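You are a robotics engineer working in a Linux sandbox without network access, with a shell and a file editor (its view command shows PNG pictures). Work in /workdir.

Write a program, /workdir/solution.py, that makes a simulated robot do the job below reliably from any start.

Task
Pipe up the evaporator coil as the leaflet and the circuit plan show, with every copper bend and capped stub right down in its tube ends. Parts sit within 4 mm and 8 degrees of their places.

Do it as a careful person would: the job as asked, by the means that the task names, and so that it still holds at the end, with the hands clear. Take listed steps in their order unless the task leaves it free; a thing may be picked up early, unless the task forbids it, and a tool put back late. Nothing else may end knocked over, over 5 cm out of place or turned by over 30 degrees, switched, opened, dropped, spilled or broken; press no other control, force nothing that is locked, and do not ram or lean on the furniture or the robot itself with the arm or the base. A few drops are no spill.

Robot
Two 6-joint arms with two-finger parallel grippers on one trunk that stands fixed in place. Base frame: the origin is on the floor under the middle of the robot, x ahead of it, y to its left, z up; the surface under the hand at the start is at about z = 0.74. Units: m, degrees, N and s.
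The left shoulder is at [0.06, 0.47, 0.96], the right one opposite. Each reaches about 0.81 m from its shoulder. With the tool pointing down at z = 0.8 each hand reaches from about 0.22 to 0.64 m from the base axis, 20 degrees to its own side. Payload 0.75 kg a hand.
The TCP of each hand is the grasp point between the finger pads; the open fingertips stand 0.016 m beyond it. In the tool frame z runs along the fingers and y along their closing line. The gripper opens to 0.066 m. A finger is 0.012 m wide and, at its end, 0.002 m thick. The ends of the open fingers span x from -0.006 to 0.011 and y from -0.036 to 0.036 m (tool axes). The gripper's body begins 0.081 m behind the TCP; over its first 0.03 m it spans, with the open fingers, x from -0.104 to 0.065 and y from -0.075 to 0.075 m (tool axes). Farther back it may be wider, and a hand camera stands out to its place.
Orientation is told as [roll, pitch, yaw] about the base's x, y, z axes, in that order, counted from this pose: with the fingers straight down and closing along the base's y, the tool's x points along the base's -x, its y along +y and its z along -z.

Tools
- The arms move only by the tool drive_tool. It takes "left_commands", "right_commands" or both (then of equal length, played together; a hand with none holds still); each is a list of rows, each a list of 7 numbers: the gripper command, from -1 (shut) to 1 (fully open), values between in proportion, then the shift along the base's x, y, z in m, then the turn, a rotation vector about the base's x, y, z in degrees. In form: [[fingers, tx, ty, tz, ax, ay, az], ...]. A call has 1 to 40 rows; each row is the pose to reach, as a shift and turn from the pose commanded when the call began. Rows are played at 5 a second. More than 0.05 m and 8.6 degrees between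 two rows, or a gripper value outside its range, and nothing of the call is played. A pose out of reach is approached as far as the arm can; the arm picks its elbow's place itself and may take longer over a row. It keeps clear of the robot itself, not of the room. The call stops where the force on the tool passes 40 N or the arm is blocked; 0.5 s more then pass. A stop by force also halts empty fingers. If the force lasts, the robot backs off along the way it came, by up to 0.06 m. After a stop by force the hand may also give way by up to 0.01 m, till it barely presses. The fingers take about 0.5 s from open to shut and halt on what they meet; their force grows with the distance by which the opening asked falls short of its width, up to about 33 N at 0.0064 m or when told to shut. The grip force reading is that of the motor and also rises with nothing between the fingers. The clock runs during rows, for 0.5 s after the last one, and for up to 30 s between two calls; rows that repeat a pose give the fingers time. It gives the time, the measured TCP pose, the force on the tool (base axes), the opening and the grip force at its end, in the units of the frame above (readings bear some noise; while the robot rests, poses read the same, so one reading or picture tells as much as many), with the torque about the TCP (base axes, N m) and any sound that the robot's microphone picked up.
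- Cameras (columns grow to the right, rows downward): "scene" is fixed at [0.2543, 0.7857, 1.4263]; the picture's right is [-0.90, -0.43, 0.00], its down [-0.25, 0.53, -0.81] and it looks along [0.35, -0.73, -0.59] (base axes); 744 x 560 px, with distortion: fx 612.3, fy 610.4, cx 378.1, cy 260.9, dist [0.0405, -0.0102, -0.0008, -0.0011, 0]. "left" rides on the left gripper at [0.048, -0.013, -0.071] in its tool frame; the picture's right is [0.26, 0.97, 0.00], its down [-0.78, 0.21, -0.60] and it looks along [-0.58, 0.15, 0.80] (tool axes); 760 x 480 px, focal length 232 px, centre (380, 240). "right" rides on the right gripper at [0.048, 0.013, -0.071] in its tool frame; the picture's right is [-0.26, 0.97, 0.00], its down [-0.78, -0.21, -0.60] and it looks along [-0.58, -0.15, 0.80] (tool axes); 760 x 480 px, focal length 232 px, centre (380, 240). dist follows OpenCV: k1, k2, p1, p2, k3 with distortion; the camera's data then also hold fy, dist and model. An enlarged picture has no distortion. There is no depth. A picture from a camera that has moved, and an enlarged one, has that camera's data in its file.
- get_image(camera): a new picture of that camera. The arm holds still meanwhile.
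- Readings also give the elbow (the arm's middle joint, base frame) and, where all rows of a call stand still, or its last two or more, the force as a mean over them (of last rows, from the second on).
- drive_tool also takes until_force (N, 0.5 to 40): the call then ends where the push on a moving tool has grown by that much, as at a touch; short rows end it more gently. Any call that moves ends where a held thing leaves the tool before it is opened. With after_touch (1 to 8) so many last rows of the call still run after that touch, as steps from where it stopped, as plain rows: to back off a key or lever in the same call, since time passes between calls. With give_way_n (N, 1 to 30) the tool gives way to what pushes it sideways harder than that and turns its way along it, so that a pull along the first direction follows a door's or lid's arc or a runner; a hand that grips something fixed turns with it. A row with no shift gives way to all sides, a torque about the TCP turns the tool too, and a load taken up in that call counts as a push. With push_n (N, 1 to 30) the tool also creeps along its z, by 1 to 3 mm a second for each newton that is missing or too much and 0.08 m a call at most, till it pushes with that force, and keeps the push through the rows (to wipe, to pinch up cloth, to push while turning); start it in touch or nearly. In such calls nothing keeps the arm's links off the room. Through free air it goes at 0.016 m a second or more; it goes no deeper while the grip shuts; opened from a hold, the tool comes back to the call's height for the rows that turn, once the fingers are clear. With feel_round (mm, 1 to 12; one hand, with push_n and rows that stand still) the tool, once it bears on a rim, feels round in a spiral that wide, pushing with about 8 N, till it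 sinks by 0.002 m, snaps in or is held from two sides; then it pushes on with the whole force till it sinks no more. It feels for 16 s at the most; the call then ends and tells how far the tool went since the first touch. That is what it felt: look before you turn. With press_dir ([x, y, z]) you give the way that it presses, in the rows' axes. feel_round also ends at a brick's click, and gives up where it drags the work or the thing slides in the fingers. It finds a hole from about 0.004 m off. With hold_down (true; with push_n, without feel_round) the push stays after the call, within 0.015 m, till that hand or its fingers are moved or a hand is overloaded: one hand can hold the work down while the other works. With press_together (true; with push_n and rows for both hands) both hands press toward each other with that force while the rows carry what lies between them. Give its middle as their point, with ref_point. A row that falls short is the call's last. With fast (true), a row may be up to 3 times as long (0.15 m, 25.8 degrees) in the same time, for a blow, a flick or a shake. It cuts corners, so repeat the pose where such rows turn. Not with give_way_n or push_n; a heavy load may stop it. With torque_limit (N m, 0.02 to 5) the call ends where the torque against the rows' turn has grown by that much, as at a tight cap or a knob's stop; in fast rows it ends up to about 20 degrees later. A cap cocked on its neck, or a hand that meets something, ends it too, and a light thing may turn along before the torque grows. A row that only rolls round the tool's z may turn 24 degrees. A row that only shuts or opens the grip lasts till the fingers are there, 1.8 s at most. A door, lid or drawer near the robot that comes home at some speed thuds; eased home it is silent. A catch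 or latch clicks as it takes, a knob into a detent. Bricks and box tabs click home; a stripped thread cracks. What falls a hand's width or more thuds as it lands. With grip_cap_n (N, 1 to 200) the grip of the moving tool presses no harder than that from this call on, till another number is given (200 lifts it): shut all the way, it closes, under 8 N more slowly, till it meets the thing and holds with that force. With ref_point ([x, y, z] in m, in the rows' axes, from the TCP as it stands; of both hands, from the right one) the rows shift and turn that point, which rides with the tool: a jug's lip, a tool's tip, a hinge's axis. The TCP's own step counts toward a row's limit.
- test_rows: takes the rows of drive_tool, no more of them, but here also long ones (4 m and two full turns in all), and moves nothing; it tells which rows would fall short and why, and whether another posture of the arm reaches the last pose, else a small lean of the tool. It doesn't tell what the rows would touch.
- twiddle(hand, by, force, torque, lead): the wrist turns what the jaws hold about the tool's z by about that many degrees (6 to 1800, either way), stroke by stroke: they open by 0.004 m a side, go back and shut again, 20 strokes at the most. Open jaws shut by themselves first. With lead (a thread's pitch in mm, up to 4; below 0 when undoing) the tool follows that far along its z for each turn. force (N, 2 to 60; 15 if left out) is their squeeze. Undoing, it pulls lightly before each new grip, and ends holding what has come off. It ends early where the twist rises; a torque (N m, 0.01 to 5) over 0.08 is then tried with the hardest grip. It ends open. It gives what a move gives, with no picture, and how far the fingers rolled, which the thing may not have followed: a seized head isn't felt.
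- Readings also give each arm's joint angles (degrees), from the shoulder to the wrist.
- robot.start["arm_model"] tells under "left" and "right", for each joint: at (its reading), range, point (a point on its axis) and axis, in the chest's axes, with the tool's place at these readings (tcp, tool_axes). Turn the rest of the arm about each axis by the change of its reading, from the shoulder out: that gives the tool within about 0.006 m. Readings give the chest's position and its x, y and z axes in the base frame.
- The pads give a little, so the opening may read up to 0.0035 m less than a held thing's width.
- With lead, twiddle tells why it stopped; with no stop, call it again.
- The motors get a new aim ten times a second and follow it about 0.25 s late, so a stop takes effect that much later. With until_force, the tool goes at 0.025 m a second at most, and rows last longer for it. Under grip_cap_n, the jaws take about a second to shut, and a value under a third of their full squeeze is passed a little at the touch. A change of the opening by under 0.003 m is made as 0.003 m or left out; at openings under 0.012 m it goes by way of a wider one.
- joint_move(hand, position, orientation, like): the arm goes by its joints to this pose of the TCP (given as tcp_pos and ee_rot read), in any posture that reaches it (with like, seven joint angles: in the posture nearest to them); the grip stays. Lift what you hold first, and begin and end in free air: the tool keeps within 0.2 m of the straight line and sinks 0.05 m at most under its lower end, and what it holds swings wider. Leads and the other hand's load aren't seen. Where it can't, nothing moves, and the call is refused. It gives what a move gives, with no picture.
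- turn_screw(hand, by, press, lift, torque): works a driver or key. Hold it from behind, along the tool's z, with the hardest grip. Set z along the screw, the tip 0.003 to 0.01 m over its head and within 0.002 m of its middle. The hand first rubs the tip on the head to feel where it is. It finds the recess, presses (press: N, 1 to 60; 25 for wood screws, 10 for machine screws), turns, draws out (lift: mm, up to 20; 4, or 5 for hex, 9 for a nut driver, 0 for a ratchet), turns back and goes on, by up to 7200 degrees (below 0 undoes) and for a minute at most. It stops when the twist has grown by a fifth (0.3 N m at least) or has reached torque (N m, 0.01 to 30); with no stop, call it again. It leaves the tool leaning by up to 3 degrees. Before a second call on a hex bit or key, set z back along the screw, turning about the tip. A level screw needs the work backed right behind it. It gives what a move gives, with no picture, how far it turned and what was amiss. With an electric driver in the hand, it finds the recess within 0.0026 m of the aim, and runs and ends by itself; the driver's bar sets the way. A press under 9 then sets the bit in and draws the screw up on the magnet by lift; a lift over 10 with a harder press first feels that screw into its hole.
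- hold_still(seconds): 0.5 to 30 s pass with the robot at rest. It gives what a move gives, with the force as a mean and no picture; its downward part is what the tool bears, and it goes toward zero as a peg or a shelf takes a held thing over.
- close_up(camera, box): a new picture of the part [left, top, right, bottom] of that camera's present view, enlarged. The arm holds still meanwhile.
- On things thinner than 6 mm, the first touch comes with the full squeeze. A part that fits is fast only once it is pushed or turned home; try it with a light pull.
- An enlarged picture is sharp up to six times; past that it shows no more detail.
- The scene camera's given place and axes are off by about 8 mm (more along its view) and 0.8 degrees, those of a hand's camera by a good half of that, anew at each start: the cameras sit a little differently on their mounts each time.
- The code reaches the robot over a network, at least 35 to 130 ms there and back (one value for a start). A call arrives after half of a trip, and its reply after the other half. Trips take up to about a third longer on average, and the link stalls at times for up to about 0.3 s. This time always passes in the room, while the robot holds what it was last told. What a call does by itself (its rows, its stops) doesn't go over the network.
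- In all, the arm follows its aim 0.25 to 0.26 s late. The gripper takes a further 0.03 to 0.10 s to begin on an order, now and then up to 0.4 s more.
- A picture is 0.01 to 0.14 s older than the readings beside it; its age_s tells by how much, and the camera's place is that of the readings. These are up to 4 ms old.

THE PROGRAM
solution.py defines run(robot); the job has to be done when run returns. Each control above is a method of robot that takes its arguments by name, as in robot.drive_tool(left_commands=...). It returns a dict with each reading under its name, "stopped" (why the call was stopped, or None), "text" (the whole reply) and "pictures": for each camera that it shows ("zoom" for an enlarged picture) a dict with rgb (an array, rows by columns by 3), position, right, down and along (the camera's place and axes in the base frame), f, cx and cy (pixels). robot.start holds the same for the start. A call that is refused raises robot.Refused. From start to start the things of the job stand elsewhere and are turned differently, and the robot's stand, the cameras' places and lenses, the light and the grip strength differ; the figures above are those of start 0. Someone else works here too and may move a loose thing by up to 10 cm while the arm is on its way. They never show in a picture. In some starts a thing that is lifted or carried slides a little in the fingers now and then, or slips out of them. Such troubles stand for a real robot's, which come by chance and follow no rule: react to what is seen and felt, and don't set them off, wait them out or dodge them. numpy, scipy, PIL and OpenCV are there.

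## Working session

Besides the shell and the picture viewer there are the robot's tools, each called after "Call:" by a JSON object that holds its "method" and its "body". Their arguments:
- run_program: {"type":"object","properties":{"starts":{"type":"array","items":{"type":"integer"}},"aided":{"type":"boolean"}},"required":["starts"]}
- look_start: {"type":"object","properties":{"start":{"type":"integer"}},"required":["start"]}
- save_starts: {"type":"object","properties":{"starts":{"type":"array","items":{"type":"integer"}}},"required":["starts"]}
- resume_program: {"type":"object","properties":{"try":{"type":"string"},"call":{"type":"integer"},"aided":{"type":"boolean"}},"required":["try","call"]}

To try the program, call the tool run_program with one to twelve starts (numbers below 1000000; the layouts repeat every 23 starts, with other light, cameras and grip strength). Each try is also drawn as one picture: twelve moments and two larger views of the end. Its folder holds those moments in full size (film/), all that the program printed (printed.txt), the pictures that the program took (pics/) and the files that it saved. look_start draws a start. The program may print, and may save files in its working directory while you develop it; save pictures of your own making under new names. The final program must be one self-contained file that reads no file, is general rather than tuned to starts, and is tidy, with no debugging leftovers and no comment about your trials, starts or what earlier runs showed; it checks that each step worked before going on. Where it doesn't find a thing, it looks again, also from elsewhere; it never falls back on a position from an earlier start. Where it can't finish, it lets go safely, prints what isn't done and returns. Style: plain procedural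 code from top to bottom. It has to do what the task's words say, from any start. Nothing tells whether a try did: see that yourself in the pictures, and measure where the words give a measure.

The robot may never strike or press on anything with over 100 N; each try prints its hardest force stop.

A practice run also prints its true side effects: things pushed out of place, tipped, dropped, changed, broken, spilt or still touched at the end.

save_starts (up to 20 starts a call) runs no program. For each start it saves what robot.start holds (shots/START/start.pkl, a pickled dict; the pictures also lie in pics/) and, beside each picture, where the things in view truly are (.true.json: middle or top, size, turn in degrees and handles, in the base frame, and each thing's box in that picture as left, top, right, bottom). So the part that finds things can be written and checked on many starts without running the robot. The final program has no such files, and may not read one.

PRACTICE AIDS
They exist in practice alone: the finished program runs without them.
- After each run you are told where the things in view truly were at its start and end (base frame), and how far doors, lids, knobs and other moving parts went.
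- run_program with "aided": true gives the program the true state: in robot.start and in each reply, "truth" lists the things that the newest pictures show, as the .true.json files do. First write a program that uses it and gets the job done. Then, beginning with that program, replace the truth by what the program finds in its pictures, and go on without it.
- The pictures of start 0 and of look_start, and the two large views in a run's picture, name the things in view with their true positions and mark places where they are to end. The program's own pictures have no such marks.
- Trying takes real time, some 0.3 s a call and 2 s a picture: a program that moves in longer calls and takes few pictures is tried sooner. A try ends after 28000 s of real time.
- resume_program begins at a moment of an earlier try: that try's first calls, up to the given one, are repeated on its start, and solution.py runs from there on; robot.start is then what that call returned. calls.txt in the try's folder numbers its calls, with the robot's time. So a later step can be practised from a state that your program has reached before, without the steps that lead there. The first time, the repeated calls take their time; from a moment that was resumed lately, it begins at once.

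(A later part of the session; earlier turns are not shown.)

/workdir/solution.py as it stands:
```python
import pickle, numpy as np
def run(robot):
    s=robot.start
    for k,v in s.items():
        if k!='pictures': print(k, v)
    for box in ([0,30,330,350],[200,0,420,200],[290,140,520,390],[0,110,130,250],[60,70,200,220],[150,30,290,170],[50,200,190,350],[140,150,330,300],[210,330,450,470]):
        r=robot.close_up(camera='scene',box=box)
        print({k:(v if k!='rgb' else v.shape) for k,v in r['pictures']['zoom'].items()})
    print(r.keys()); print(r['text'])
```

View /workdir/pics/m0.png

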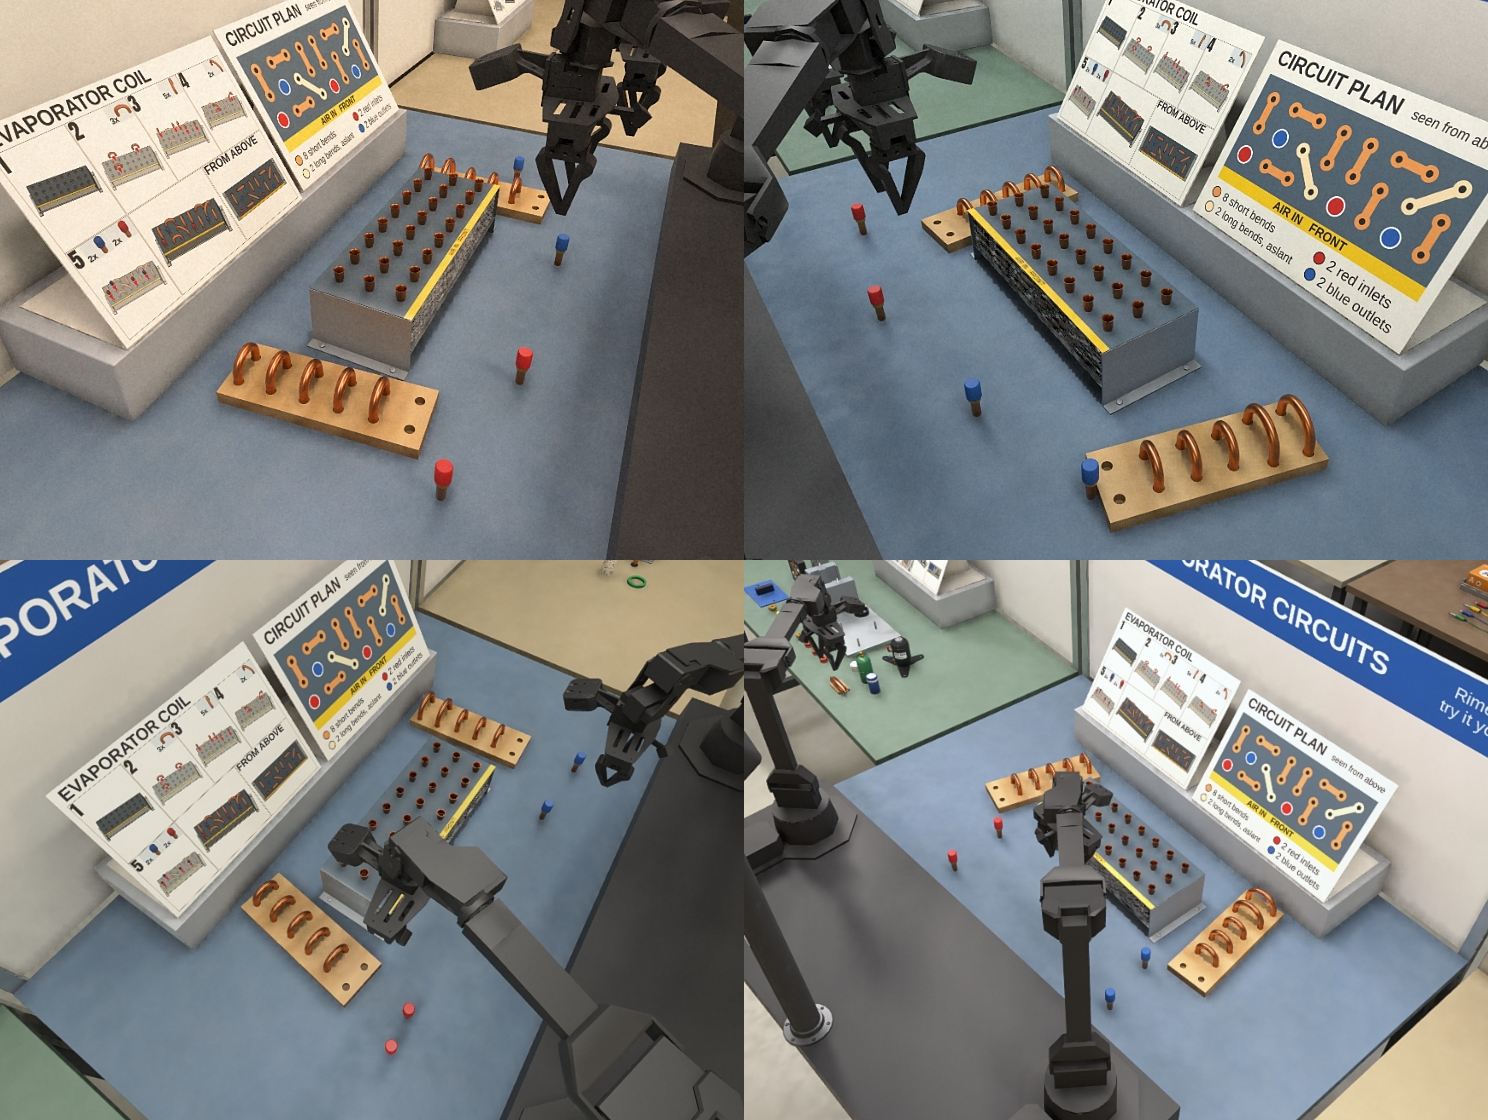

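View /workdir/pics/m1.png

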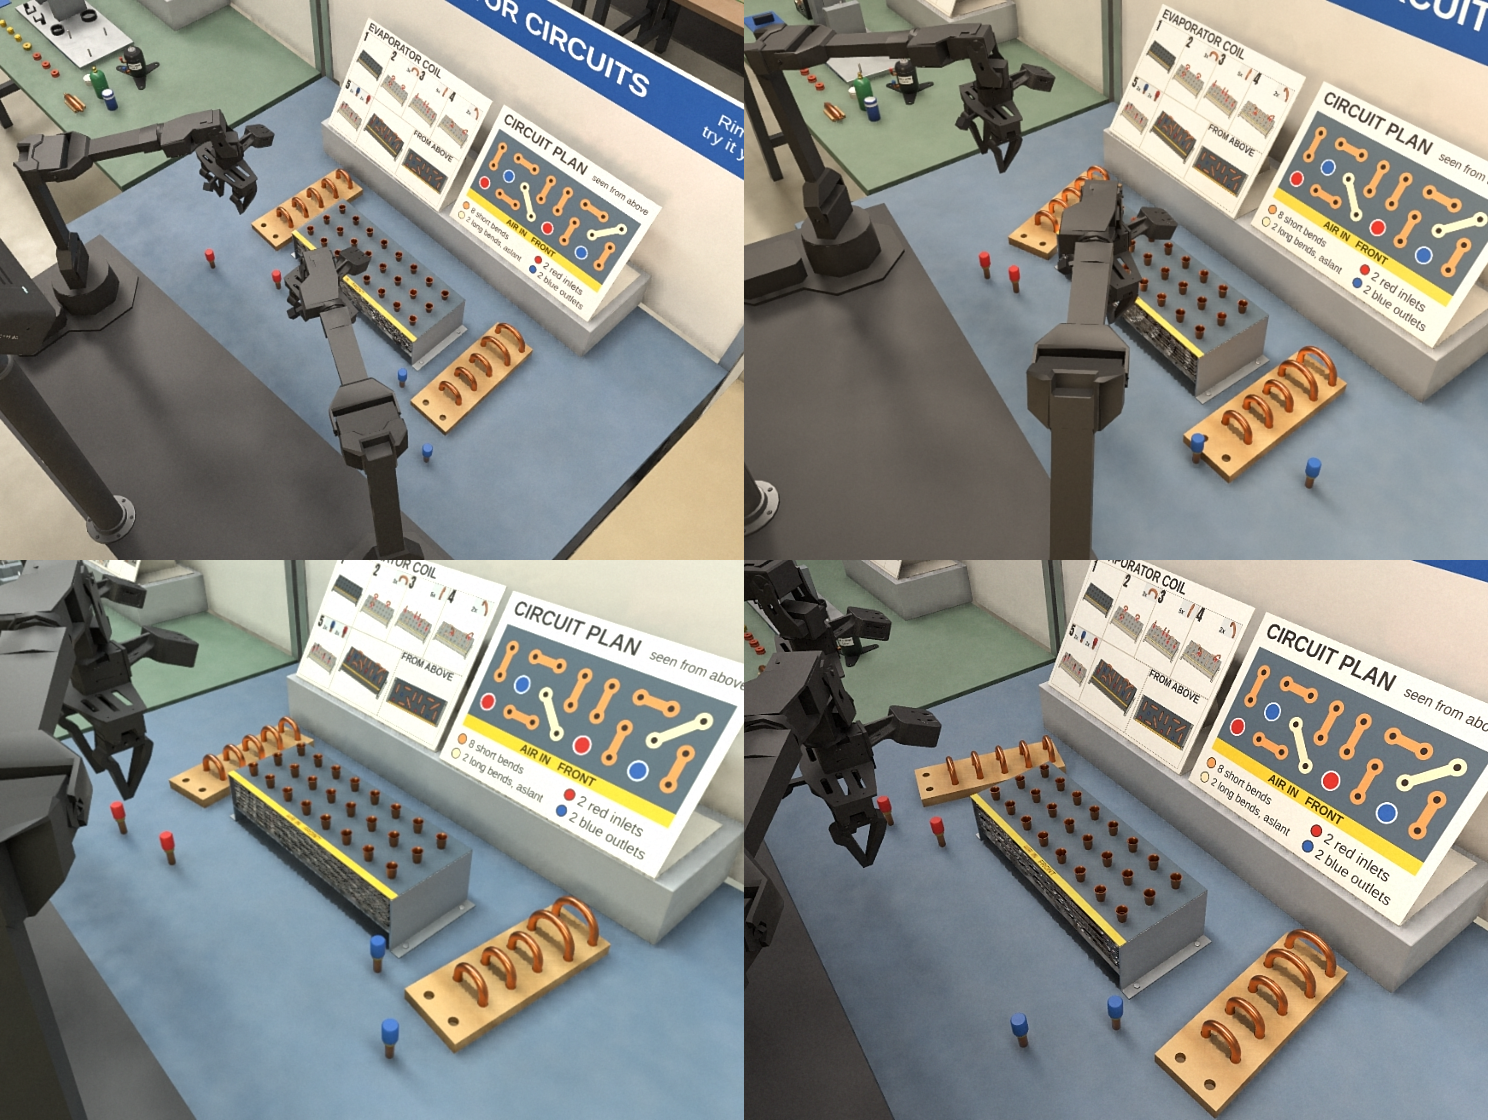

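View /workdir/pics/m2.png

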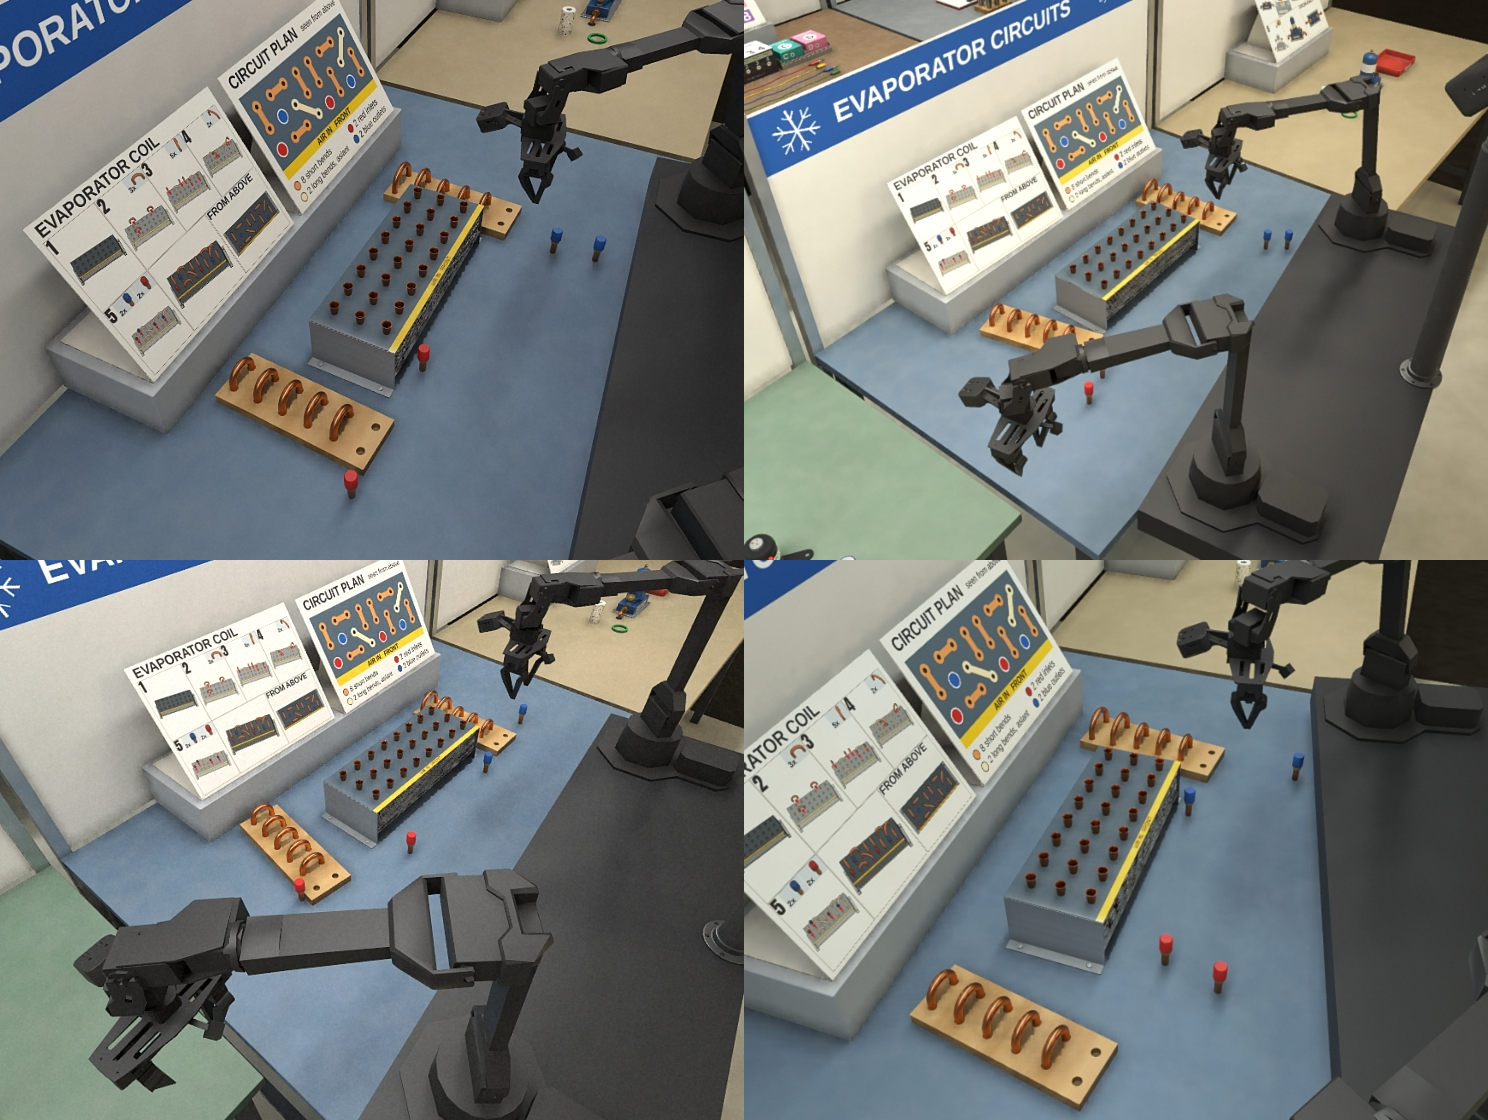

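```bash
cd /workdir; mkdir -p dev; cat > dev/a.py <<'E'
import numpy as np, json
from scipy.optimize import least_squares
c=json.load(open('runs/001_start0/pics/003_zoom.json'))
P=np.array(c['position']);R=np.array([c['right'],c['down'],c['along']])
def proj(X):
    q=(X-P)@R.T
    return np.c_[c['f']*q[:,0]/q[:,2]+c['cx'],c['f']*q[:,1]/q[:,2]+c['cy']]
obs={(0,0):(223,290),(0,1):(259,250),(0,2):(290,214),(0,3):(321,180),(0,4):(349,149),(0,5):(375,119),(0,6):(400,92),(0,7):(424,66),(1,0):(291,311),(1,1):(324,270),(2,0):(362,333),(2,1):(394,291),(2,7):(537,92)}
def res(p,pitch):
    X=[]
    for (r,k) in obs:
        u=(1-r)*pitch; v=(3.5-k)*pitch
        X.append([p[0]+np.cos(p[3])*u-np.sin(p[3])*v,p[1]+np.sin(p[3])*u+np.cos(p[3])*v,p[2]])
    return (proj(np.array(X))-np.array(list(obs.values()))).ravel()
for pitch in (.05,.052,.053):
    s=least_squares(res,[.5,0,.85,0],args=(pitch,)); print(pitch,s.x,np.std(s.fun))
import glob
for i in range(12):
    print(i)
    T={}
    for cam in ('scene','left','right'):
        for t in json.load(open(f'shots/{i}/pics/000_{cam}.true.json'))['things']:
            T[tuple(t['centre'])]=t
    print('  ',[(t['name'].split()[0][:2],*t['centre'][:2],t['yaw']) for t in T.values() if 'short' not in t['name']])
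    print('  ',[(*t['centre'][:2],t['yaw']) for t in T.values() if 'short'  in t['name']])
E
python3 dev/a.py
```

```text
0.05 [ 0.56473767 -0.01805626  0.88876993 -0.00722947] 0.6813273175739012
0.052 [ 0.57715517 -0.05020651  0.86726873 -0.00722947] 0.681327317567736
0.053 [ 0.58336393 -0.06628164  0.85651813 -0.00722947] 0.6813273175548472
0
   [('re', 0.364, 0.354, 62.0), ('re', 0.324, 0.131, -39.0), ('lo', 0.612, -0.356, -90.0), ('lo', 0.662, -0.357, -90.0), ('bl', 0.333, -0.183, 46.0), ('bl', 0.481, -0.45, -138.0), ('dr', 0.558, 0.28, -84.0)]
   [(0.483, 0.272, -84.0), (0.533, 0.277, -84.0), (0.583, 0.282, -84.0), (0.633, 0.287, -84.0), (0.682, 0.293, -84.0), (0.462, -0.356, -90.0), (0.512, -0.356, -90.0), (0.562, -0.356, -90.0)]
1
   [('re', 0.381, 0.327, -135.0), ('re', 0.324, 0.073, 68.0), ('lo', 0.636, -0.463, -107.0), ('lo', 0.684, -0.477, -107.0), ('bl', 0.361, -0.195, -95.0), ('bl', 0.418, -0.395, -148.0), ('dr', 0.626, 0.241, -86.0)]
   [(0.551, 0.235, -86.0), (0.601, 0.239, -86.0), (0.651, 0.243, -86.0), (0.7, 0.246, -86.0), (0.75, 0.25, -86.0), (0.492, -0.42, -107.0), (0.54, -0.434, -107.0), (0.588, -0.448, -107.0)]
2
   [('re', 0.38, 0.456, -91.0), ('re', 0.386, 0.388, -155.0), ('lo', 0.682, -0.292, -88.0), ('lo', 0.732, -0.29, -88.0), ('bl', 0.347, -0.153, -138.0), ('bl', 0.336, -0.322, 156.0), ('dr', 0.626, 0.364, -99.0)]
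   [(0.552, 0.376, -99.0), (0.602, 0.368, -99.0), (0.651, 0.36, -99.0), (0.7, 0.352, -99.0), (0.75, 0.343, -99.0), (0.532, -0.298, -88.0), (0.582, -0.296, -88.0), (0.632, -0.294, -88.0)]
3
   [('re', 0.266, 0.203, 59.0), ('re', 0.413, 0.215, -68.0), ('lo', 0.646, -0.392, -88.0), ('lo', 0.696, -0.39, -88.0), ('bl', 0.393, -0.312, -84.0), ('bl', 0.267, -0.331, 88.0), ('bl', 0.527, 0.954, -95.0), ('dr', 0.571, -0.395, -88.0)]
   [(0.547, 0.309, -109.0), (0.594, 0.293, -109.0), (0.642, 0.277, -109.0), (0.689, 0.261, -109.0), (0.737, 0.245, -109.0), (0.496, -0.398, -88.0), (0.546, -0.396, -88.0), (0.596, -0.394, -88.0)]
4
   [('re', 0.334, 0.396, -64.0), ('re', 0.403, 0.23, -179.0), ('lo', 0.608, -0.274, -92.0), ('lo', 0.658, -0.276, -92.0), ('bl', 0.412, -0.17, -5.0), ('bl', 0.318, -0.325, -93.0), ('dr', 0.533, -0.272, -92.0)]
   [(0.549, 0.365, -94.0), (0.599, 0.362, -94.0), (0.649, 0.358, -94.0), (0.698, 0.354, -94.0), (0.748, 0.351, -94.0), (0.458, -0.269, -92.0), (0.508, -0.271, -92.0), (0.558, -0.273, -92.0)]
5
   [('re', 0.335, 0.313, -74.0), ('re', 0.301, 0.381, 142.0), ('lo', 0.645, -0.173, -80.0), ('lo', 0.694, -0.164, -80.0), ('bl', 0.417, -0.201, -90.0), ('bl', 0.543, -0.327, -74.0), ('dr', 0.571, -0.185, -80.0)]
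   [(0.469, 0.444, -63.0), (0.513, 0.468, -63.0), (0.558, 0.491, -63.0), (0.602, 0.514, -63.0), (0.646, 0.537, -63.0), (0.497, -0.198, -80.0), (0.547, -0.19, -80.0), (0.596, -0.181, -80.0)]
6
   [('re', 0.351, 0.249, -60.0), ('re', 0.377, 0.117, -91.0), ('lo', 0.7, -0.413, -95.0), ('lo', 0.75, -0.418, -95.0), ('bl', 0.49, -0.281, -48.0), ('bl', 0.414, -0.394, 177.0)]
   [(0.555, 0.286, -81.0), (0.605, 0.294, -81.0), (0.654, 0.302, -81.0), (0.703, 0.31, -81.0), (0.753, 0.319, -81.0), (0.551, -0.399, -95.0), (0.601, -0.404, -95.0), (0.651, -0.409, -95.0)]
7
   [('re', 0.378, 0.29, 97.0), ('re', 0.431, 0.175, -110.0), ('lo', 0.705, -0.411, -83.0), ('lo', 0.755, -0.404, -83.0), ('bl', 0.354, -0.262, -83.0), ('bl', 0.469, -0.316, 46.0), ('dr', 0.6, 0.311, -105.0)]
   [(0.528, 0.331, -105.0), (0.576, 0.318, -105.0), (0.625, 0.305, -105.0), (0.673, 0.291, -105.0), (0.721, 0.278, -105.0), (0.556, -0.43, -83.0), (0.606, -0.424, -83.0), (0.656, -0.417, -83.0)]
8
   [('re', 0.502, 0.336, 108.0), ('re', 0.481, 0.068, 9.0), ('lo', 0.646, -0.393, -96.0), ('lo', 0.696, -0.398, -96.0), ('bl', 0.244, -0.329, -7.0), ('bl', 0.33, -0.321, -126.0), ('dr', 0.572, -0.385, -96.0), ('sp', 0.465, 1.015, -94.0)]
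   [(0.562, 0.239, -97.0), (0.611, 0.233, -97.0), (0.661, 0.226, -97.0), (0.711, 0.22, -97.0), (0.76, 0.214, -97.0), (0.497, -0.377, -96.0), (0.547, -0.382, -96.0), (0.596, -0.387, -96.0)]
9
   [('re', 0.432, 0.353, -126.0), ('re', 0.445, 0.27, -154.0), ('lo', 0.637, -0.441, -94.0), ('lo', 0.686, -0.445, -94.0), ('bl', 0.286, -0.383, -25.0), ('bl', 0.233, -0.411, -76.0), ('dr', 0.562, -0.436, -94.0), ('bl', 0.597, 0.928, -99.0)]
   [(0.569, 0.221, -85.0), (0.619, 0.225, -85.0), (0.669, 0.23, -85.0), (0.718, 0.235, -85.0), (0.768, 0.24, -85.0), (0.487, -0.432, -94.0), (0.537, -0.435, -94.0), (0.587, -0.438, -94.0)]
10
   [('re', 0.532, 0.302, 22.0), ('re', 0.41, 0.061, 139.0), ('lo', 0.606, -0.449, -96.0), ('lo', 0.655, -0.455, -96.0), ('bl', 0.39, -0.297, -73.0), ('bl', 0.402, -0.559, -85.0), ('bl', 0.538, 0.883, -96.0), ('dr', 0.531, -0.441, -96.0)]
   [(0.556, 0.234, -106.0), (0.605, 0.221, -106.0), (0.653, 0.207, -106.0), (0.701, 0.194, -106.0), (0.749, 0.18, -106.0), (0.457, -0.433, -96.0), (0.506, -0.438, -96.0), (0.556, -0.444, -96.0)]
11
   [('re', 0.419, 0.154, 15.0), ('re', 0.334, 0.195, -35.0), ('lo', 0.581, -0.425, -107.0), ('lo', 0.629, -0.44, -107.0), ('bl', 0.414, -0.21, 122.0), ('bl', 0.21, -0.351, 70.0), ('dr', 0.509, -0.404, -107.0)]
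   [(0.553, 0.344, -110.0), (0.599, 0.327, -110.0), (0.646, 0.309, -110.0), (0.693, 0.292, -110.0), (0.74, 0.274, -110.0), (0.437, -0.383, -107.0), (0.485, -0.397, -107.0), (0.533, -0.411, -107.0)]
```

```bash
cd /workdir; cat > dev/base.py <<'E'
import numpy as np, pickle
from scipy.spatial.transform import Rotation as Rot
DOWN=np.diag([-1.,1,-1])
def rpy2R(a): return Rot.from_euler('xyz',a,degrees=True).as_matrix()@DOWN
def R2rpy(R): return Rot.from_matrix(R@DOWN.T).as_euler('xyz',degrees=True)
cmd={}; grip={'left':1,'right':1}
def init(robot):
    for h in ('left','right'):
        cmd[h]=(np.array(robot.start[h+'_tcp_pos']),rpy2R(robot.start[h+'_ee_rot']))
def move(robot,h,p,R,g=None,step=0.03,hold=1,**kw):
    if g is not None: grip[h]=g
    p0,R0=cmd[h]; d=np.array(p)-p0; rv=Rot.from_matrix(R@R0.T).as_rotvec(degrees=True)
    n=int(max(1,np.ceil(np.linalg.norm(d)/step),np.ceil(np.linalg.norm(rv)/7)))
    rows=[[grip[h],*(d*k/n),*(rv*k/n)] for k in range(1,n+1)]
    rows+= [rows[-1]]*hold
    r=robot.drive_tool(**{h+'_commands':[[float(x) for x in row] for row in rows]},**kw)
    cmd[h]=(np.array(p,float),R)
    print(h,'cmd',np.round(p,4),np.round(R2rpy(R),1),'got',r[h+'_tcp_pos'],r[h+'_ee_rot'],r[h+'_wrist_force'],r[h+'_opening'],r['stopped'])
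    return r
E
cat dev/base.py > solution.py; cat >> solution.py <<'E'
def run(robot):
    init(robot)
    r=move(robot,'left',[0.50,0.17,0.93],rpy2R([0,-10,0]))
    print(r['text']); print(r.keys(), r['pictures'].keys())
    robot.get_image(camera='left')
    robot.close_up(camera='left',box=[250,100,510,260])
    r=move(robot,'left',[0.52,0.12,0.91],rpy2R([0,-45,-30]))
    robot.get_image(camera='left')
    robot.close_up(camera='left',box=[250,60,510,220])
    robot.get_image(camera='scene')
    r=robot.test_rows(left_commands=[[1,0.3,0,0,0,0,0]]); print(r)
    r=move(robot,'left',[0.45,0.15,1.0],rpy2R([0,0,0]),g=-0.4)
    robot.get_image(camera='left')
    robot.close_up(camera='scene',box=[330,20,630,250])
    r=move(robot,'left',[0.45,0.15,1.0],rpy2R([0,0,65]),g=-0.4)
    robot.close_up(camera='scene',box=[330,20,630,250])
    r=move(robot,'left',[0.45,0.15,1.0],rpy2R([0,0,-65]),g=-1)
    robot.close_up(camera='scene',box=[330,20,630,250])
    robot.get_image(camera='left')
E
```

```text
(no output)
```

Call:
{"method": "run_program", "body": {"starts": [0], "aided": true}}

```text
start 0: the program ran to its end; ended at 15 s after 16 calls; force stops 0; side effects: none; picture: runs/003_start0/film.png
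truly, at the start (base frame, m): short return bend middle [0.483, 0.272, 0.776], turned -84.0 degrees; short return bend middle [0.533, 0.277, 0.776], turned -84.0 degrees; short return bend middle [0.583, 0.282, 0.776], turned -84.0 degrees; short return bend middle [0.633, 0.287, 0.776], turned -84.0 degrees; short return bend middle [0.682, 0.293, 0.776], turned -84.0 degrees; red inlet stub middle [0.364, 0.354, 0.771], turned 62.0 degrees; red inlet stub middle [0.324, 0.131, 0.771], turned -39.0 degrees; short return bend middle [0.462, -0.356, 0.776], turned -90.0 degrees; short return bend middle [0.512, -0.356, 0.776], turned -90.0 degrees; short return bend middle [0.562, -0.356, 0.776], turned -90.0 degrees; long crossover bend middle [0.612, -0.356, 0.782], turned -90.0 degrees; long crossover bend middle [0.662, -0.357, 0.782], turned -90.0 degrees; blue outlet stub middle [0.333, -0.183, 0.771], turned 46.0 degrees; blue outlet stub middle [0.481, -0.45, 0.771], turned -138.0 degrees; drilled bend block middle [0.558, 0.28, 0.75], turned -84.0 degrees
truly, at the end (base frame, m): short return bend middle [0.483, 0.272, 0.776], turned -84.0 degrees; short return bend middle [0.533, 0.277, 0.776], turned -84.0 degrees; short return bend middle [0.583, 0.282, 0.776], turned -84.0 degrees; short return bend middle [0.633, 0.287, 0.776], turned -84.0 degrees; short return bend middle [0.682, 0.293, 0.776], turned -84.0 degrees; red inlet stub middle [0.364, 0.354, 0.771], turned 62.0 degrees; red inlet stub middle [0.324, 0.131, 0.771], turned -39.0 degrees; short return bend middle [0.462, -0.356, 0.776], turned -90.0 degrees; short return bend middle [0.512, -0.356, 0.776], turned -90.0 degrees; short return bend middle [0.562, -0.356, 0.776], turned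 -90.0 degrees; long crossover bend middle [0.612, -0.356, 0.782], turned -90.0 degrees; long crossover bend middle [0.662, -0.357, 0.782], turned -90.0 degrees; blue outlet stub middle [0.333, -0.183, 0.771], turned 46.0 degrees; blue outlet stub middle [0.481, -0.45, 0.771], turned -138.0 degrees; drilled bend block middle [0.558, 0.28, 0.75], turned -84.0 degrees; coil leaflet middle [0.87, 0.186, 0.983], turned -91.0 degrees
aw': -84.0, 'tilt': 0, 'foot_top_z': [0.748, 0.805]}, {'name': 'short return bend', 'centre': [0.583, 0.282, 0.776], 'size': [0.065, 0.012, 0.057], 'yaw': -84.0, 'tilt': 0, 'foot_top_z': [0.748, 0.805]}, {'name': 'short return bend', 'centre': [0.633, 0.287, 0.776], 'size': [0.065, 0.012, 0.057], 'yaw': -84.0, 'tilt': 0, 'foot_top_z': [0.748, 0.805]}, {'name': 'short return bend', 'centre': [0.682, 0.293, 0.776], 'size': [0.065, 0.012, 0.057], 'yaw': -84.0, 'tilt': 0, 'foot_top_z': [0.748, 0.805]}, {'name': 'red inlet stub', 'centre': [0.364, 0.354, 0.771], 'size': [0.021, 0.021, 0.062], 'yaw': 62.0, 'tilt': 0, 'foot_top_z': [0.74, 0.802]}, {'name': 'red inlet stub', 'centre': [0.324, 0.131, 0.771], 'size': [0.021, 0.021, 0.062], 'yaw': -39.0, 'tilt': 0, 'foot_top_z': [0.74, 0.802]}, {'name': 'short return bend', 'centre': [0.462, -0.356, 0.776], 'size': [0.065, 0.012, 0.057], 'yaw': -90.0, 'tilt': 0, 'foot_top_z': [0.748, 0.805]}, {'name': 'short return bend', 'centre': [0.512, -0.356, 0.776], 'size': [0.065, 0.012, 0.057], 'yaw': -90.0, 'tilt': 0, 'foot_top_z': [0.748, 0.805]}, {'name': 'short return bend', 'centre': [0.562, -0.356, 0.776], 'size': [0.065, 0.012, 0.057], 'yaw': -90.0, 'tilt': 0, 'foot_top_z': [0.748, 0.805]}, {'name': 'long crossover bend', 'centre': [0.612, -0.356, 0.782], 'size': [0.086, 0.012, 0.067], 'yaw': -90.0, 'tilt': 0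, 'foot_top_z': [0.748, 0.815]}, {'name': 'long crossover bend', 'centre': [0.662, -0.357, 0.782], 'size': [0.086, 0.012, 0.067], 'yaw': -90.0, 'tilt': 0, 'foot_top_z': [0.748, 0.815]}, {'name': 'blue outlet stub', 'centre': [0.333, -0.183, 0.771], 'size': [0.021, 0.021, 0.062], 'yaw': 46.0, 'tilt': 0, 'foot_top_z': [0.74, 0.802]}, {'name': 'blue outlet stub', 'centre': [0.481, -0.45, 0.771], 'size': [0.021, 0.021, 0.062], 'yaw': -138.0, 'tilt': 0, 'foot_top_z': [0.74, 0.802]}, {'name': 'drilled bend block', 'centre': [0.558, 0.28, 0.75], 'size': [0.104, 0.29, 0.02], 'yaw': -84.0, 'tilt': 0, 'foot_top_z': [0.74, 0.76]}, {'name': 'coil leaflet', 'centre': [0.87, 0.186, 0.983], 'size': [0.42, 0.193, 0.265], 'yaw': -91.0, 'tilt': 0, 'foot_top_z': [0.85, 1.115]}], 'pictures': {}}
left cmd [0.45 0.15 1.  ] [0. 0. 0.] got [0.4468, 0.1512, 0.9971] [0.1, 0.3, -0.4] [-12.0, 9.7, -3.1] 0.02 None
left cmd [0.45 0.15 1.  ] [ 0.  0. 65.] got [0.4491, 0.1534, 0.9986] [0.6, -1.1, 64.9] [-8.1, 8.2, -2.1] 0.02 None
left cmd [0.45 0.15 1.  ] [  0.   0. -65.] got [0.4466, 0.1504, 0.9988] [-1.5, 0.6, -64.9] [-9.4, 7.7, -3.5] 0.0 None
```

```bash
cd /workdir; cut -c1-900 runs/003_start0/printed.txt; ls runs/003_start0/pics; cat runs/003_start0/calls.txt | cut -c1-200
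```

```text
left cmd [0.5  0.17 0.93] [  0. -10.   0.] got [0.4938, 0.1725, 0.9287] [-0.3, -9.2, 0.1] [-11.0, 7.6, -0.5] 0.066 None
time: 2.6
left_tcp_pos: [0.4938, 0.1725, 0.9287]
left_ee_rot: [-0.3, -9.2, 0.1]
left_wrist_force: [-11.0, 7.6, -0.5]
left_torque: [0.0, 0.1, 0.12]
left_opening: 0.066
left_grip_force: 0.1
left_joint angles: [36.4, 31.1, 0.0, 70.5, -5.5, 70.9, 38.0]
left_elbow: [0.2259, 0.348, 1.186]
right_tcp_pos: [0.271, -0.0987, 1.0695]
right_ee_rot: [-0.9, 0.6, 0.3]
right_wrist_force: [0.4, 2.0, 0.5]
right_torque: [-0.09, -0.05, -0.07]
right_opening: 0.066
right_grip_force: 0.1
right_joint angles: [60.4, 14.5, 0.0, 69.1, 0.1, 97.5, 60.1]
right_elbow: [0.126, -0.355, 1.2361]
left joints allow a turn about the tool's z of: [210.0, -130.0]
chest position: [-0.0002, -0.0, 0.9598]
chest axes: [[1.0, 0.0, 0.0], [0.0, 1.0, 0.0], [0.0, 0.0, 1.0]]
dict_keys(['stopped', 'text', 'time', 'left_tcp_pos', 'left_ee_rot', 'left_wrist_force', 'left_torque', 'left_opening', 'left_grip_force', 'left_joint angles', 'left_elbow', 'right_tcp_pos', 'right_ee_rot', 'right_wrist_force', 'right_torque', 'right_opening', 'right_grip_force', 'right_joint angles', 'right_elbow', "left joints allow a turn about the tool's z of", 'chest position', 'chest axes', 'truth', 'pictures']) dict_keys([])
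left cmd [0.52 0.12 0.91] [ -0. -45. -30.] got [0.5194, 0.1247, 0.897] [-0.7, -43.5, -29.8] [8.9, -7.8, -2.6] 0.066 None
{'stopped': None, 'text': 'left hand would fall short: row 1 (row 1: joint 2 at its end (1 is at the shoulder); short by 0.106 m and 0.0 degrees; no clear posture reaches the last pose from here)', 'left hand would fall short': 'row 1 (row 1: joint 2 at its end (1 is at the shoulder); short by 0.106 m and 0.0 degrees; no clear posture reaches the last pose from here)', 'truth': [{'name': 'short return bend', 'centre': [0.483, 0.272, 0.776], 'size': [0.065, 0.012, 0.057], 'yaw': -84.0, 'tilt': 0, 'foot_top_z': [0.748, 0.805]}, {'name': 'short return bend', 'centre': [0.533, 0.277, 0.776], 'size': [0.065, 0.012, 0.057], 'yaw': -84.0, 'tilt': 0, 'foot_top_z': [0.748, 0.805]}, {'name': 'short return bend', 'centre': [0.583, 0.282, 0.776], 'size': [0.065, 0.012, 0.057], 'yaw': -84.0, 'tilt': 0, 'foot_top_z': [0.748, 0.805]}, {'name': 'short return bend', 'centre': [0.633, 0.287, 0.776], 'size
left cmd [0.45 0.15 1.  ] [0. 0. 0.] got [0.4468, 0.1512, 0.9971] [0.1, 0.3, -0.4] [-12.0, 9.7, -3.1] 0.02 None
left cmd [0.45 0.15 1.  ] [ 0.  0. 65.] got [0.4491, 0.1534, 0.9986] [0.6, -1.1, 64.9] [-8.1, 8.2, -2.1] 0.02 None
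left cmd [0.45 0.15 1.  ] [  0.   0. -65.] got [0.4466, 0.1504, 0.9988] [-1.5, 0.6, -64.9] [-9.4, 7.7, -3.5] 0.0 None
000_left.json
000_left.png
000_right.json
000_right.png
000_scene.json
000_scene.png
002_left.json
002_left.png
003_zoom.json
003_zoom.png
005_left.json
005_left.png
006_zoom.json
006_zoom.png
008_scene.json
008_scene.png
011_left.json
011_left.png
012_zoom.json
012_zoom.png
015_zoom.json
015_zoom.png
017_zoom.json
017_zoom.png
018_left.json
018_left.png
1 2.6 s drive_tool
2 2.7 s get_image
3 2.8 s close_up
4 5.0 s drive_tool
5 5.0 s get_image
6 5.1 s close_up
7 5.2 s get_image
8 5.2 s test_rows
9 7.6 s drive_tool
10 7.7 s get_image
11 7.7 s close_up
12 10.5 s drive_tool
13 10.6 s close_up
14 15.2 s drive_tool
15 15.2 s close_up
16 15.3 s get_image
```

```bash
cd /workdir; cat > dev/mont.py <<'E'
import sys
from PIL import Image
def mont(fs,out,cols=2,scale=1.0):
    ims=[Image.open(f).convert('RGB') if isinstance(f,str) else Image.fromarray(f) for f in fs]
    ims=[i.resize((int(i.width*scale),int(i.height*scale)),Image.LANCZOS) if scale!=1 else i for i in ims]
    w=max(i.width for i in ims);h=max(i.height for i in ims)
    m=Image.new('RGB',(w*cols,h*((len(ims)+cols-1)//cols)))
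    for k,i in enumerate(ims): m.paste(i,(k%cols*w,k//cols*h))
    m.save(out)
if __name__=='__main__':
    mont(sys.argv[4:],sys.argv[1],int(sys.argv[2]),float(sys.argv[3]))
E
cd runs/003_start0/pics; python3 /workdir/dev/mont.py /workdir/pics/a.png 2 1 002_left.png 003_zoom.png 005_left.png 006_zoom.png 011_left.png 018_left.png;  python3 /workdir/dev/mont.py /workdir/pics/b.png 2 1 008_scene.png 012_zoom.png 015_zoom.png 017_zoom.png
```

```text
(no output)
```

View /workdir/pics/a.png

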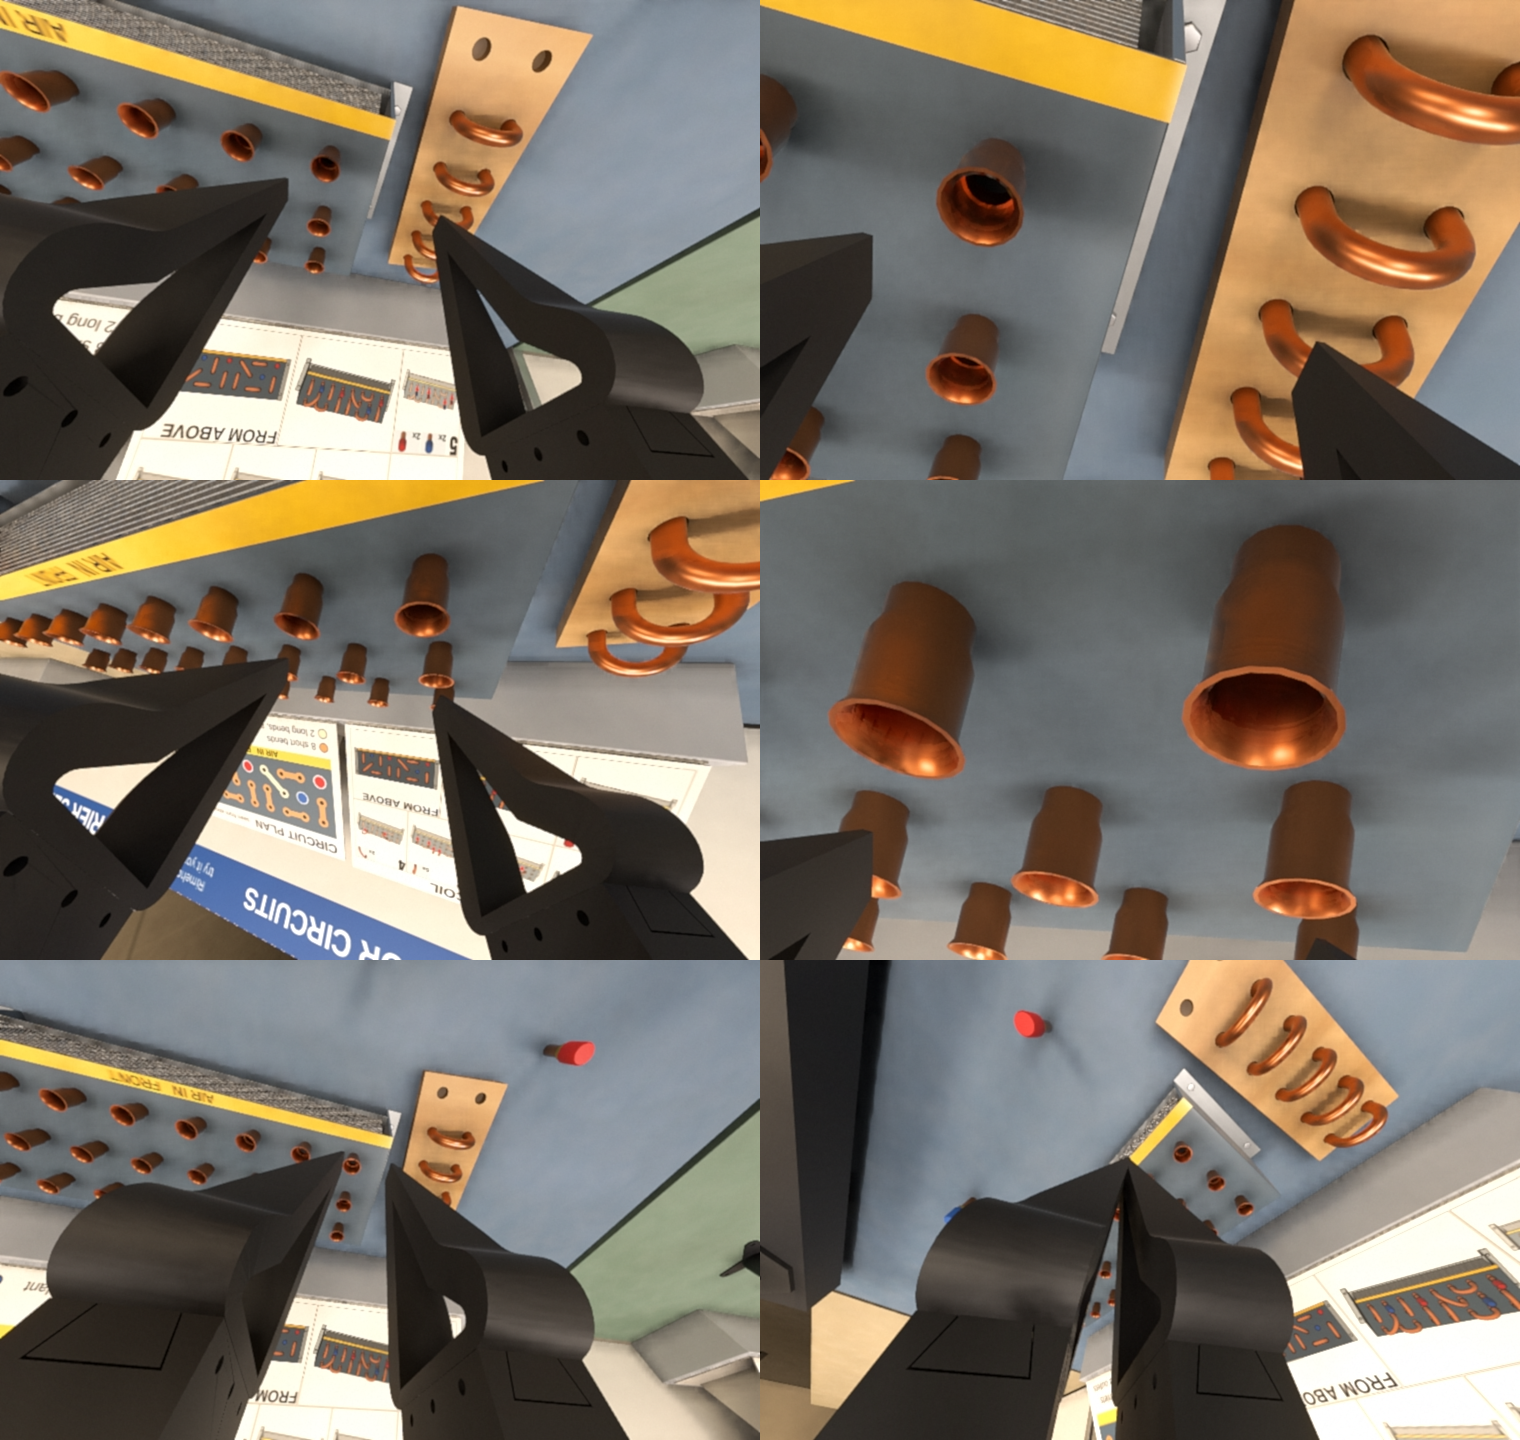

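View /workdir/pics/b.png

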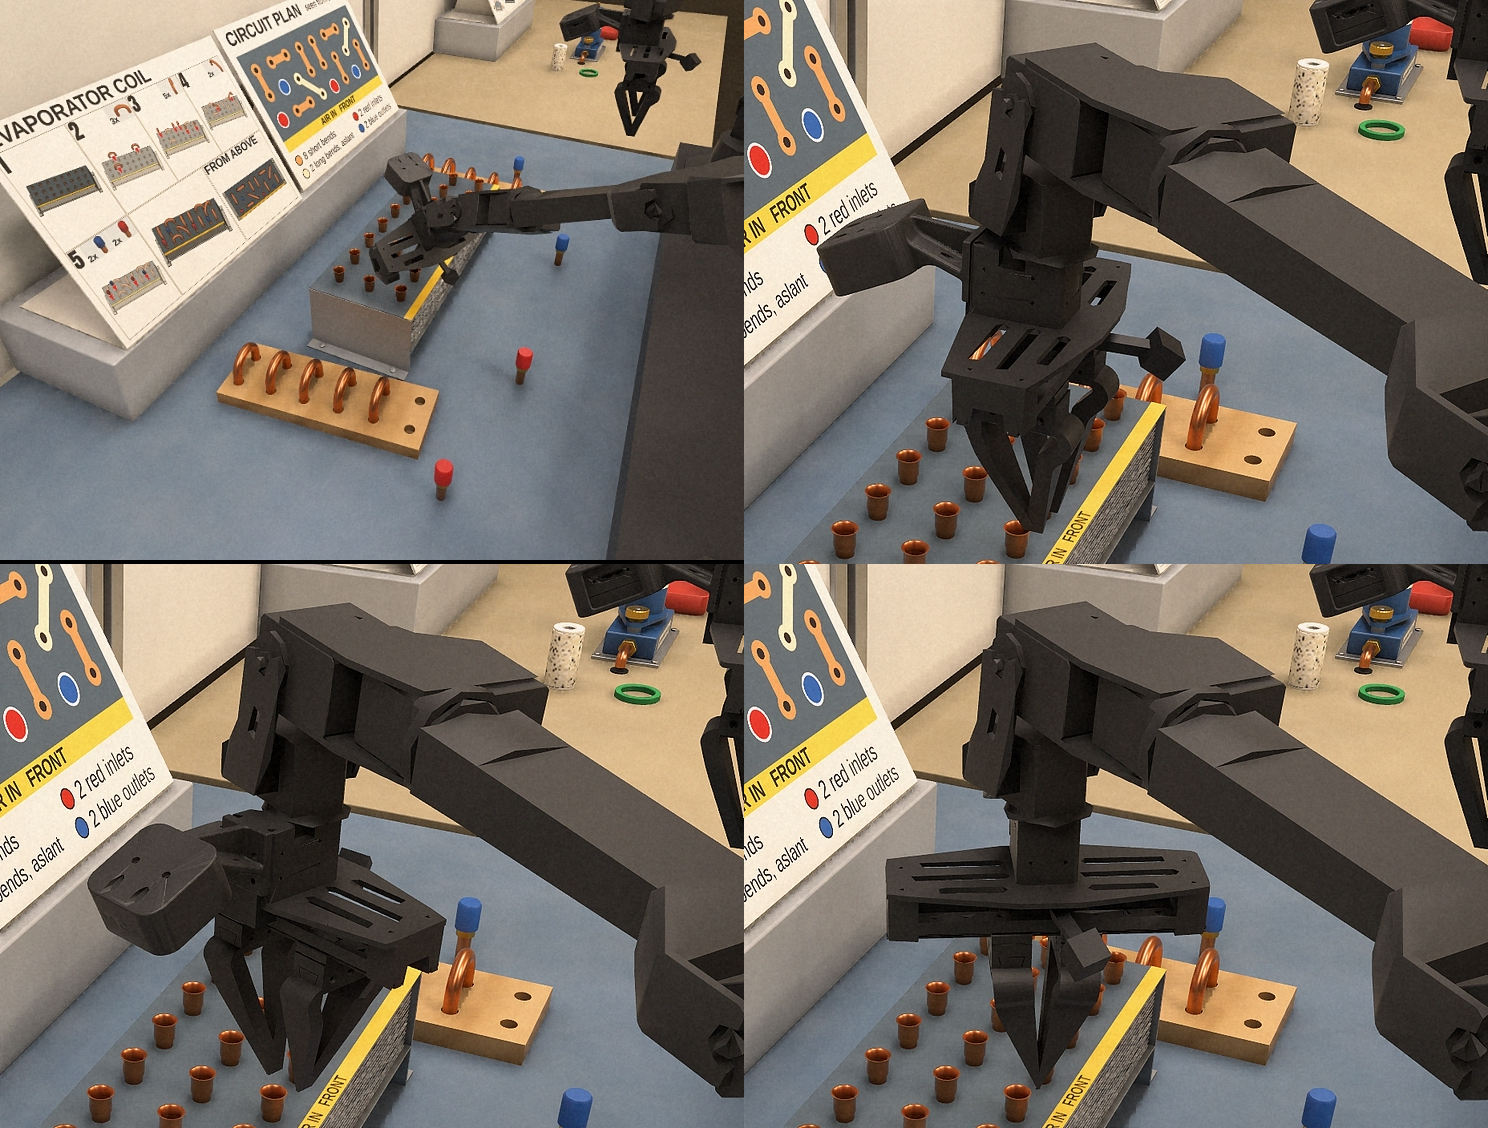

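```bash
cd /workdir; cat > dev/b.py <<'E'
import numpy as np, json, pickle, cv2
from PIL import Image
import sys; sys.path.insert(0,'dev')
from mont import mont
def feat(rgb):
    f=np.log(rgb.astype(np.float32)+8)
    return f[...,0]-f[...,1], f[...,1]-f[...,2]
out=[]
for i in (0,2,5,8,9,11):
    s=pickle.load(open(f'shots/{i}/start.pkl','rb'))
    rgb=s['pictures']['scene']['rgb']
    a,b=feat(cv2.GaussianBlur(rgb,(0,0),0.7))
    out.append(cv2.applyColorMap(np.clip((a+.3)/1.5*255,0,255).astype(np.uint8),cv2.COLORMAP_JET)[...,::-1].copy())
mont(out,'pics/a.png',3,0.7)
for i in range(12):
    s=pickle.load(open(f'shots/{i}/start.pkl','rb'))
    for cam in ('scene','left','right'):
        rgb=s['pictures'][cam]['rgb']
        a,b=feat(cv2.GaussianBlur(rgb,(0,0),1.5))
        m=(a<-.03)&(b<-.03)&(a>-.4)
        print(i,cam,'table',np.median(rgb[m],0),'finger',np.median(rgb[440:470,640:700].reshape(-1,3),0),end=' | ')
    print()
E
python3 dev/b.py
```

```text
0 scene table [122. 131. 140.] finger [66. 59. 55.] | 0 left table [131. 140. 150.] finger [49. 43. 36.] | 0 right table [149. 163. 178.] finger [49. 44. 38.] | 
1 scene table [ 98. 116. 133.] finger [ 96. 116. 135.] | 1 left table [124. 146. 163.] finger [26. 25. 22.] | 1 right table [ 99. 118. 137.] finger [27. 26. 26.] | 
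2 scene table [110. 126. 139.] finger [58. 57. 55.] | 2 left table [143. 152. 165.] finger [34. 29. 25.] | 2 right table [141. 164. 184.] finger [44. 42. 38.] | 
3 scene table [138. 156. 177.] finger [141. 160. 158.] | 3 left table [159. 171. 186.] finger [37. 33. 29.] | 3 right table [170. 187. 203.] finger [49. 43. 37.] | 
4 scene table [134. 149. 163.] finger [216. 191. 150.] | 4 left table [130. 147. 158.] finger [29. 26. 22.] | 4 right table [154. 172. 190.] finger [49. 44. 39.] | 
5 scene table [142. 152. 160.] finger [148. 160. 168.] | 5 left table [148. 159. 171.] finger [35. 31. 26.] | 5 right table [134. 144. 154.] finger [41. 35. 28.] | 
6 scene table [130. 156. 174.] finger [131. 159. 177.] | 6 left table [107. 127. 141.] finger [76. 76. 68.] | 6 right table [133. 152. 172.] finger [41. 38. 35.] | 
7 scene table [112. 123. 135.] finger [136. 153. 168.] | 7 left table [120. 133. 146.] finger [26. 24. 21.] | 7 right table [145. 161. 178.] finger [41. 37. 32.] | 
8 scene table [ 94. 109. 124.] finger [52. 51. 51.] | 8 left table [108. 130. 154.] finger [20. 20. 20.] | 8 right table [118. 139. 161.] finger [32. 30. 28.] | 
9 scene table [135. 153. 165.] finger [162. 152. 125.] | 9 left table [132. 150. 162.] finger [28. 27. 24.] | 9 right table [124. 141. 152.] finger [36. 33. 28.] | 
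10 scene table [121. 141. 159.] finger [61. 60. 59.] | 10 left table [129. 147. 164.] finger [28. 26. 24.] | 10 right table [135. 150. 162.] finger [37. 32. 28.] | 
11 scene table [103. 124. 140.] finger [63. 65. 64.] | 11 left table [103. 116. 125.] finger [27. 25. 21.] | 11 right table [127. 144. 156.] finger [34. 31. 26.] | 
```

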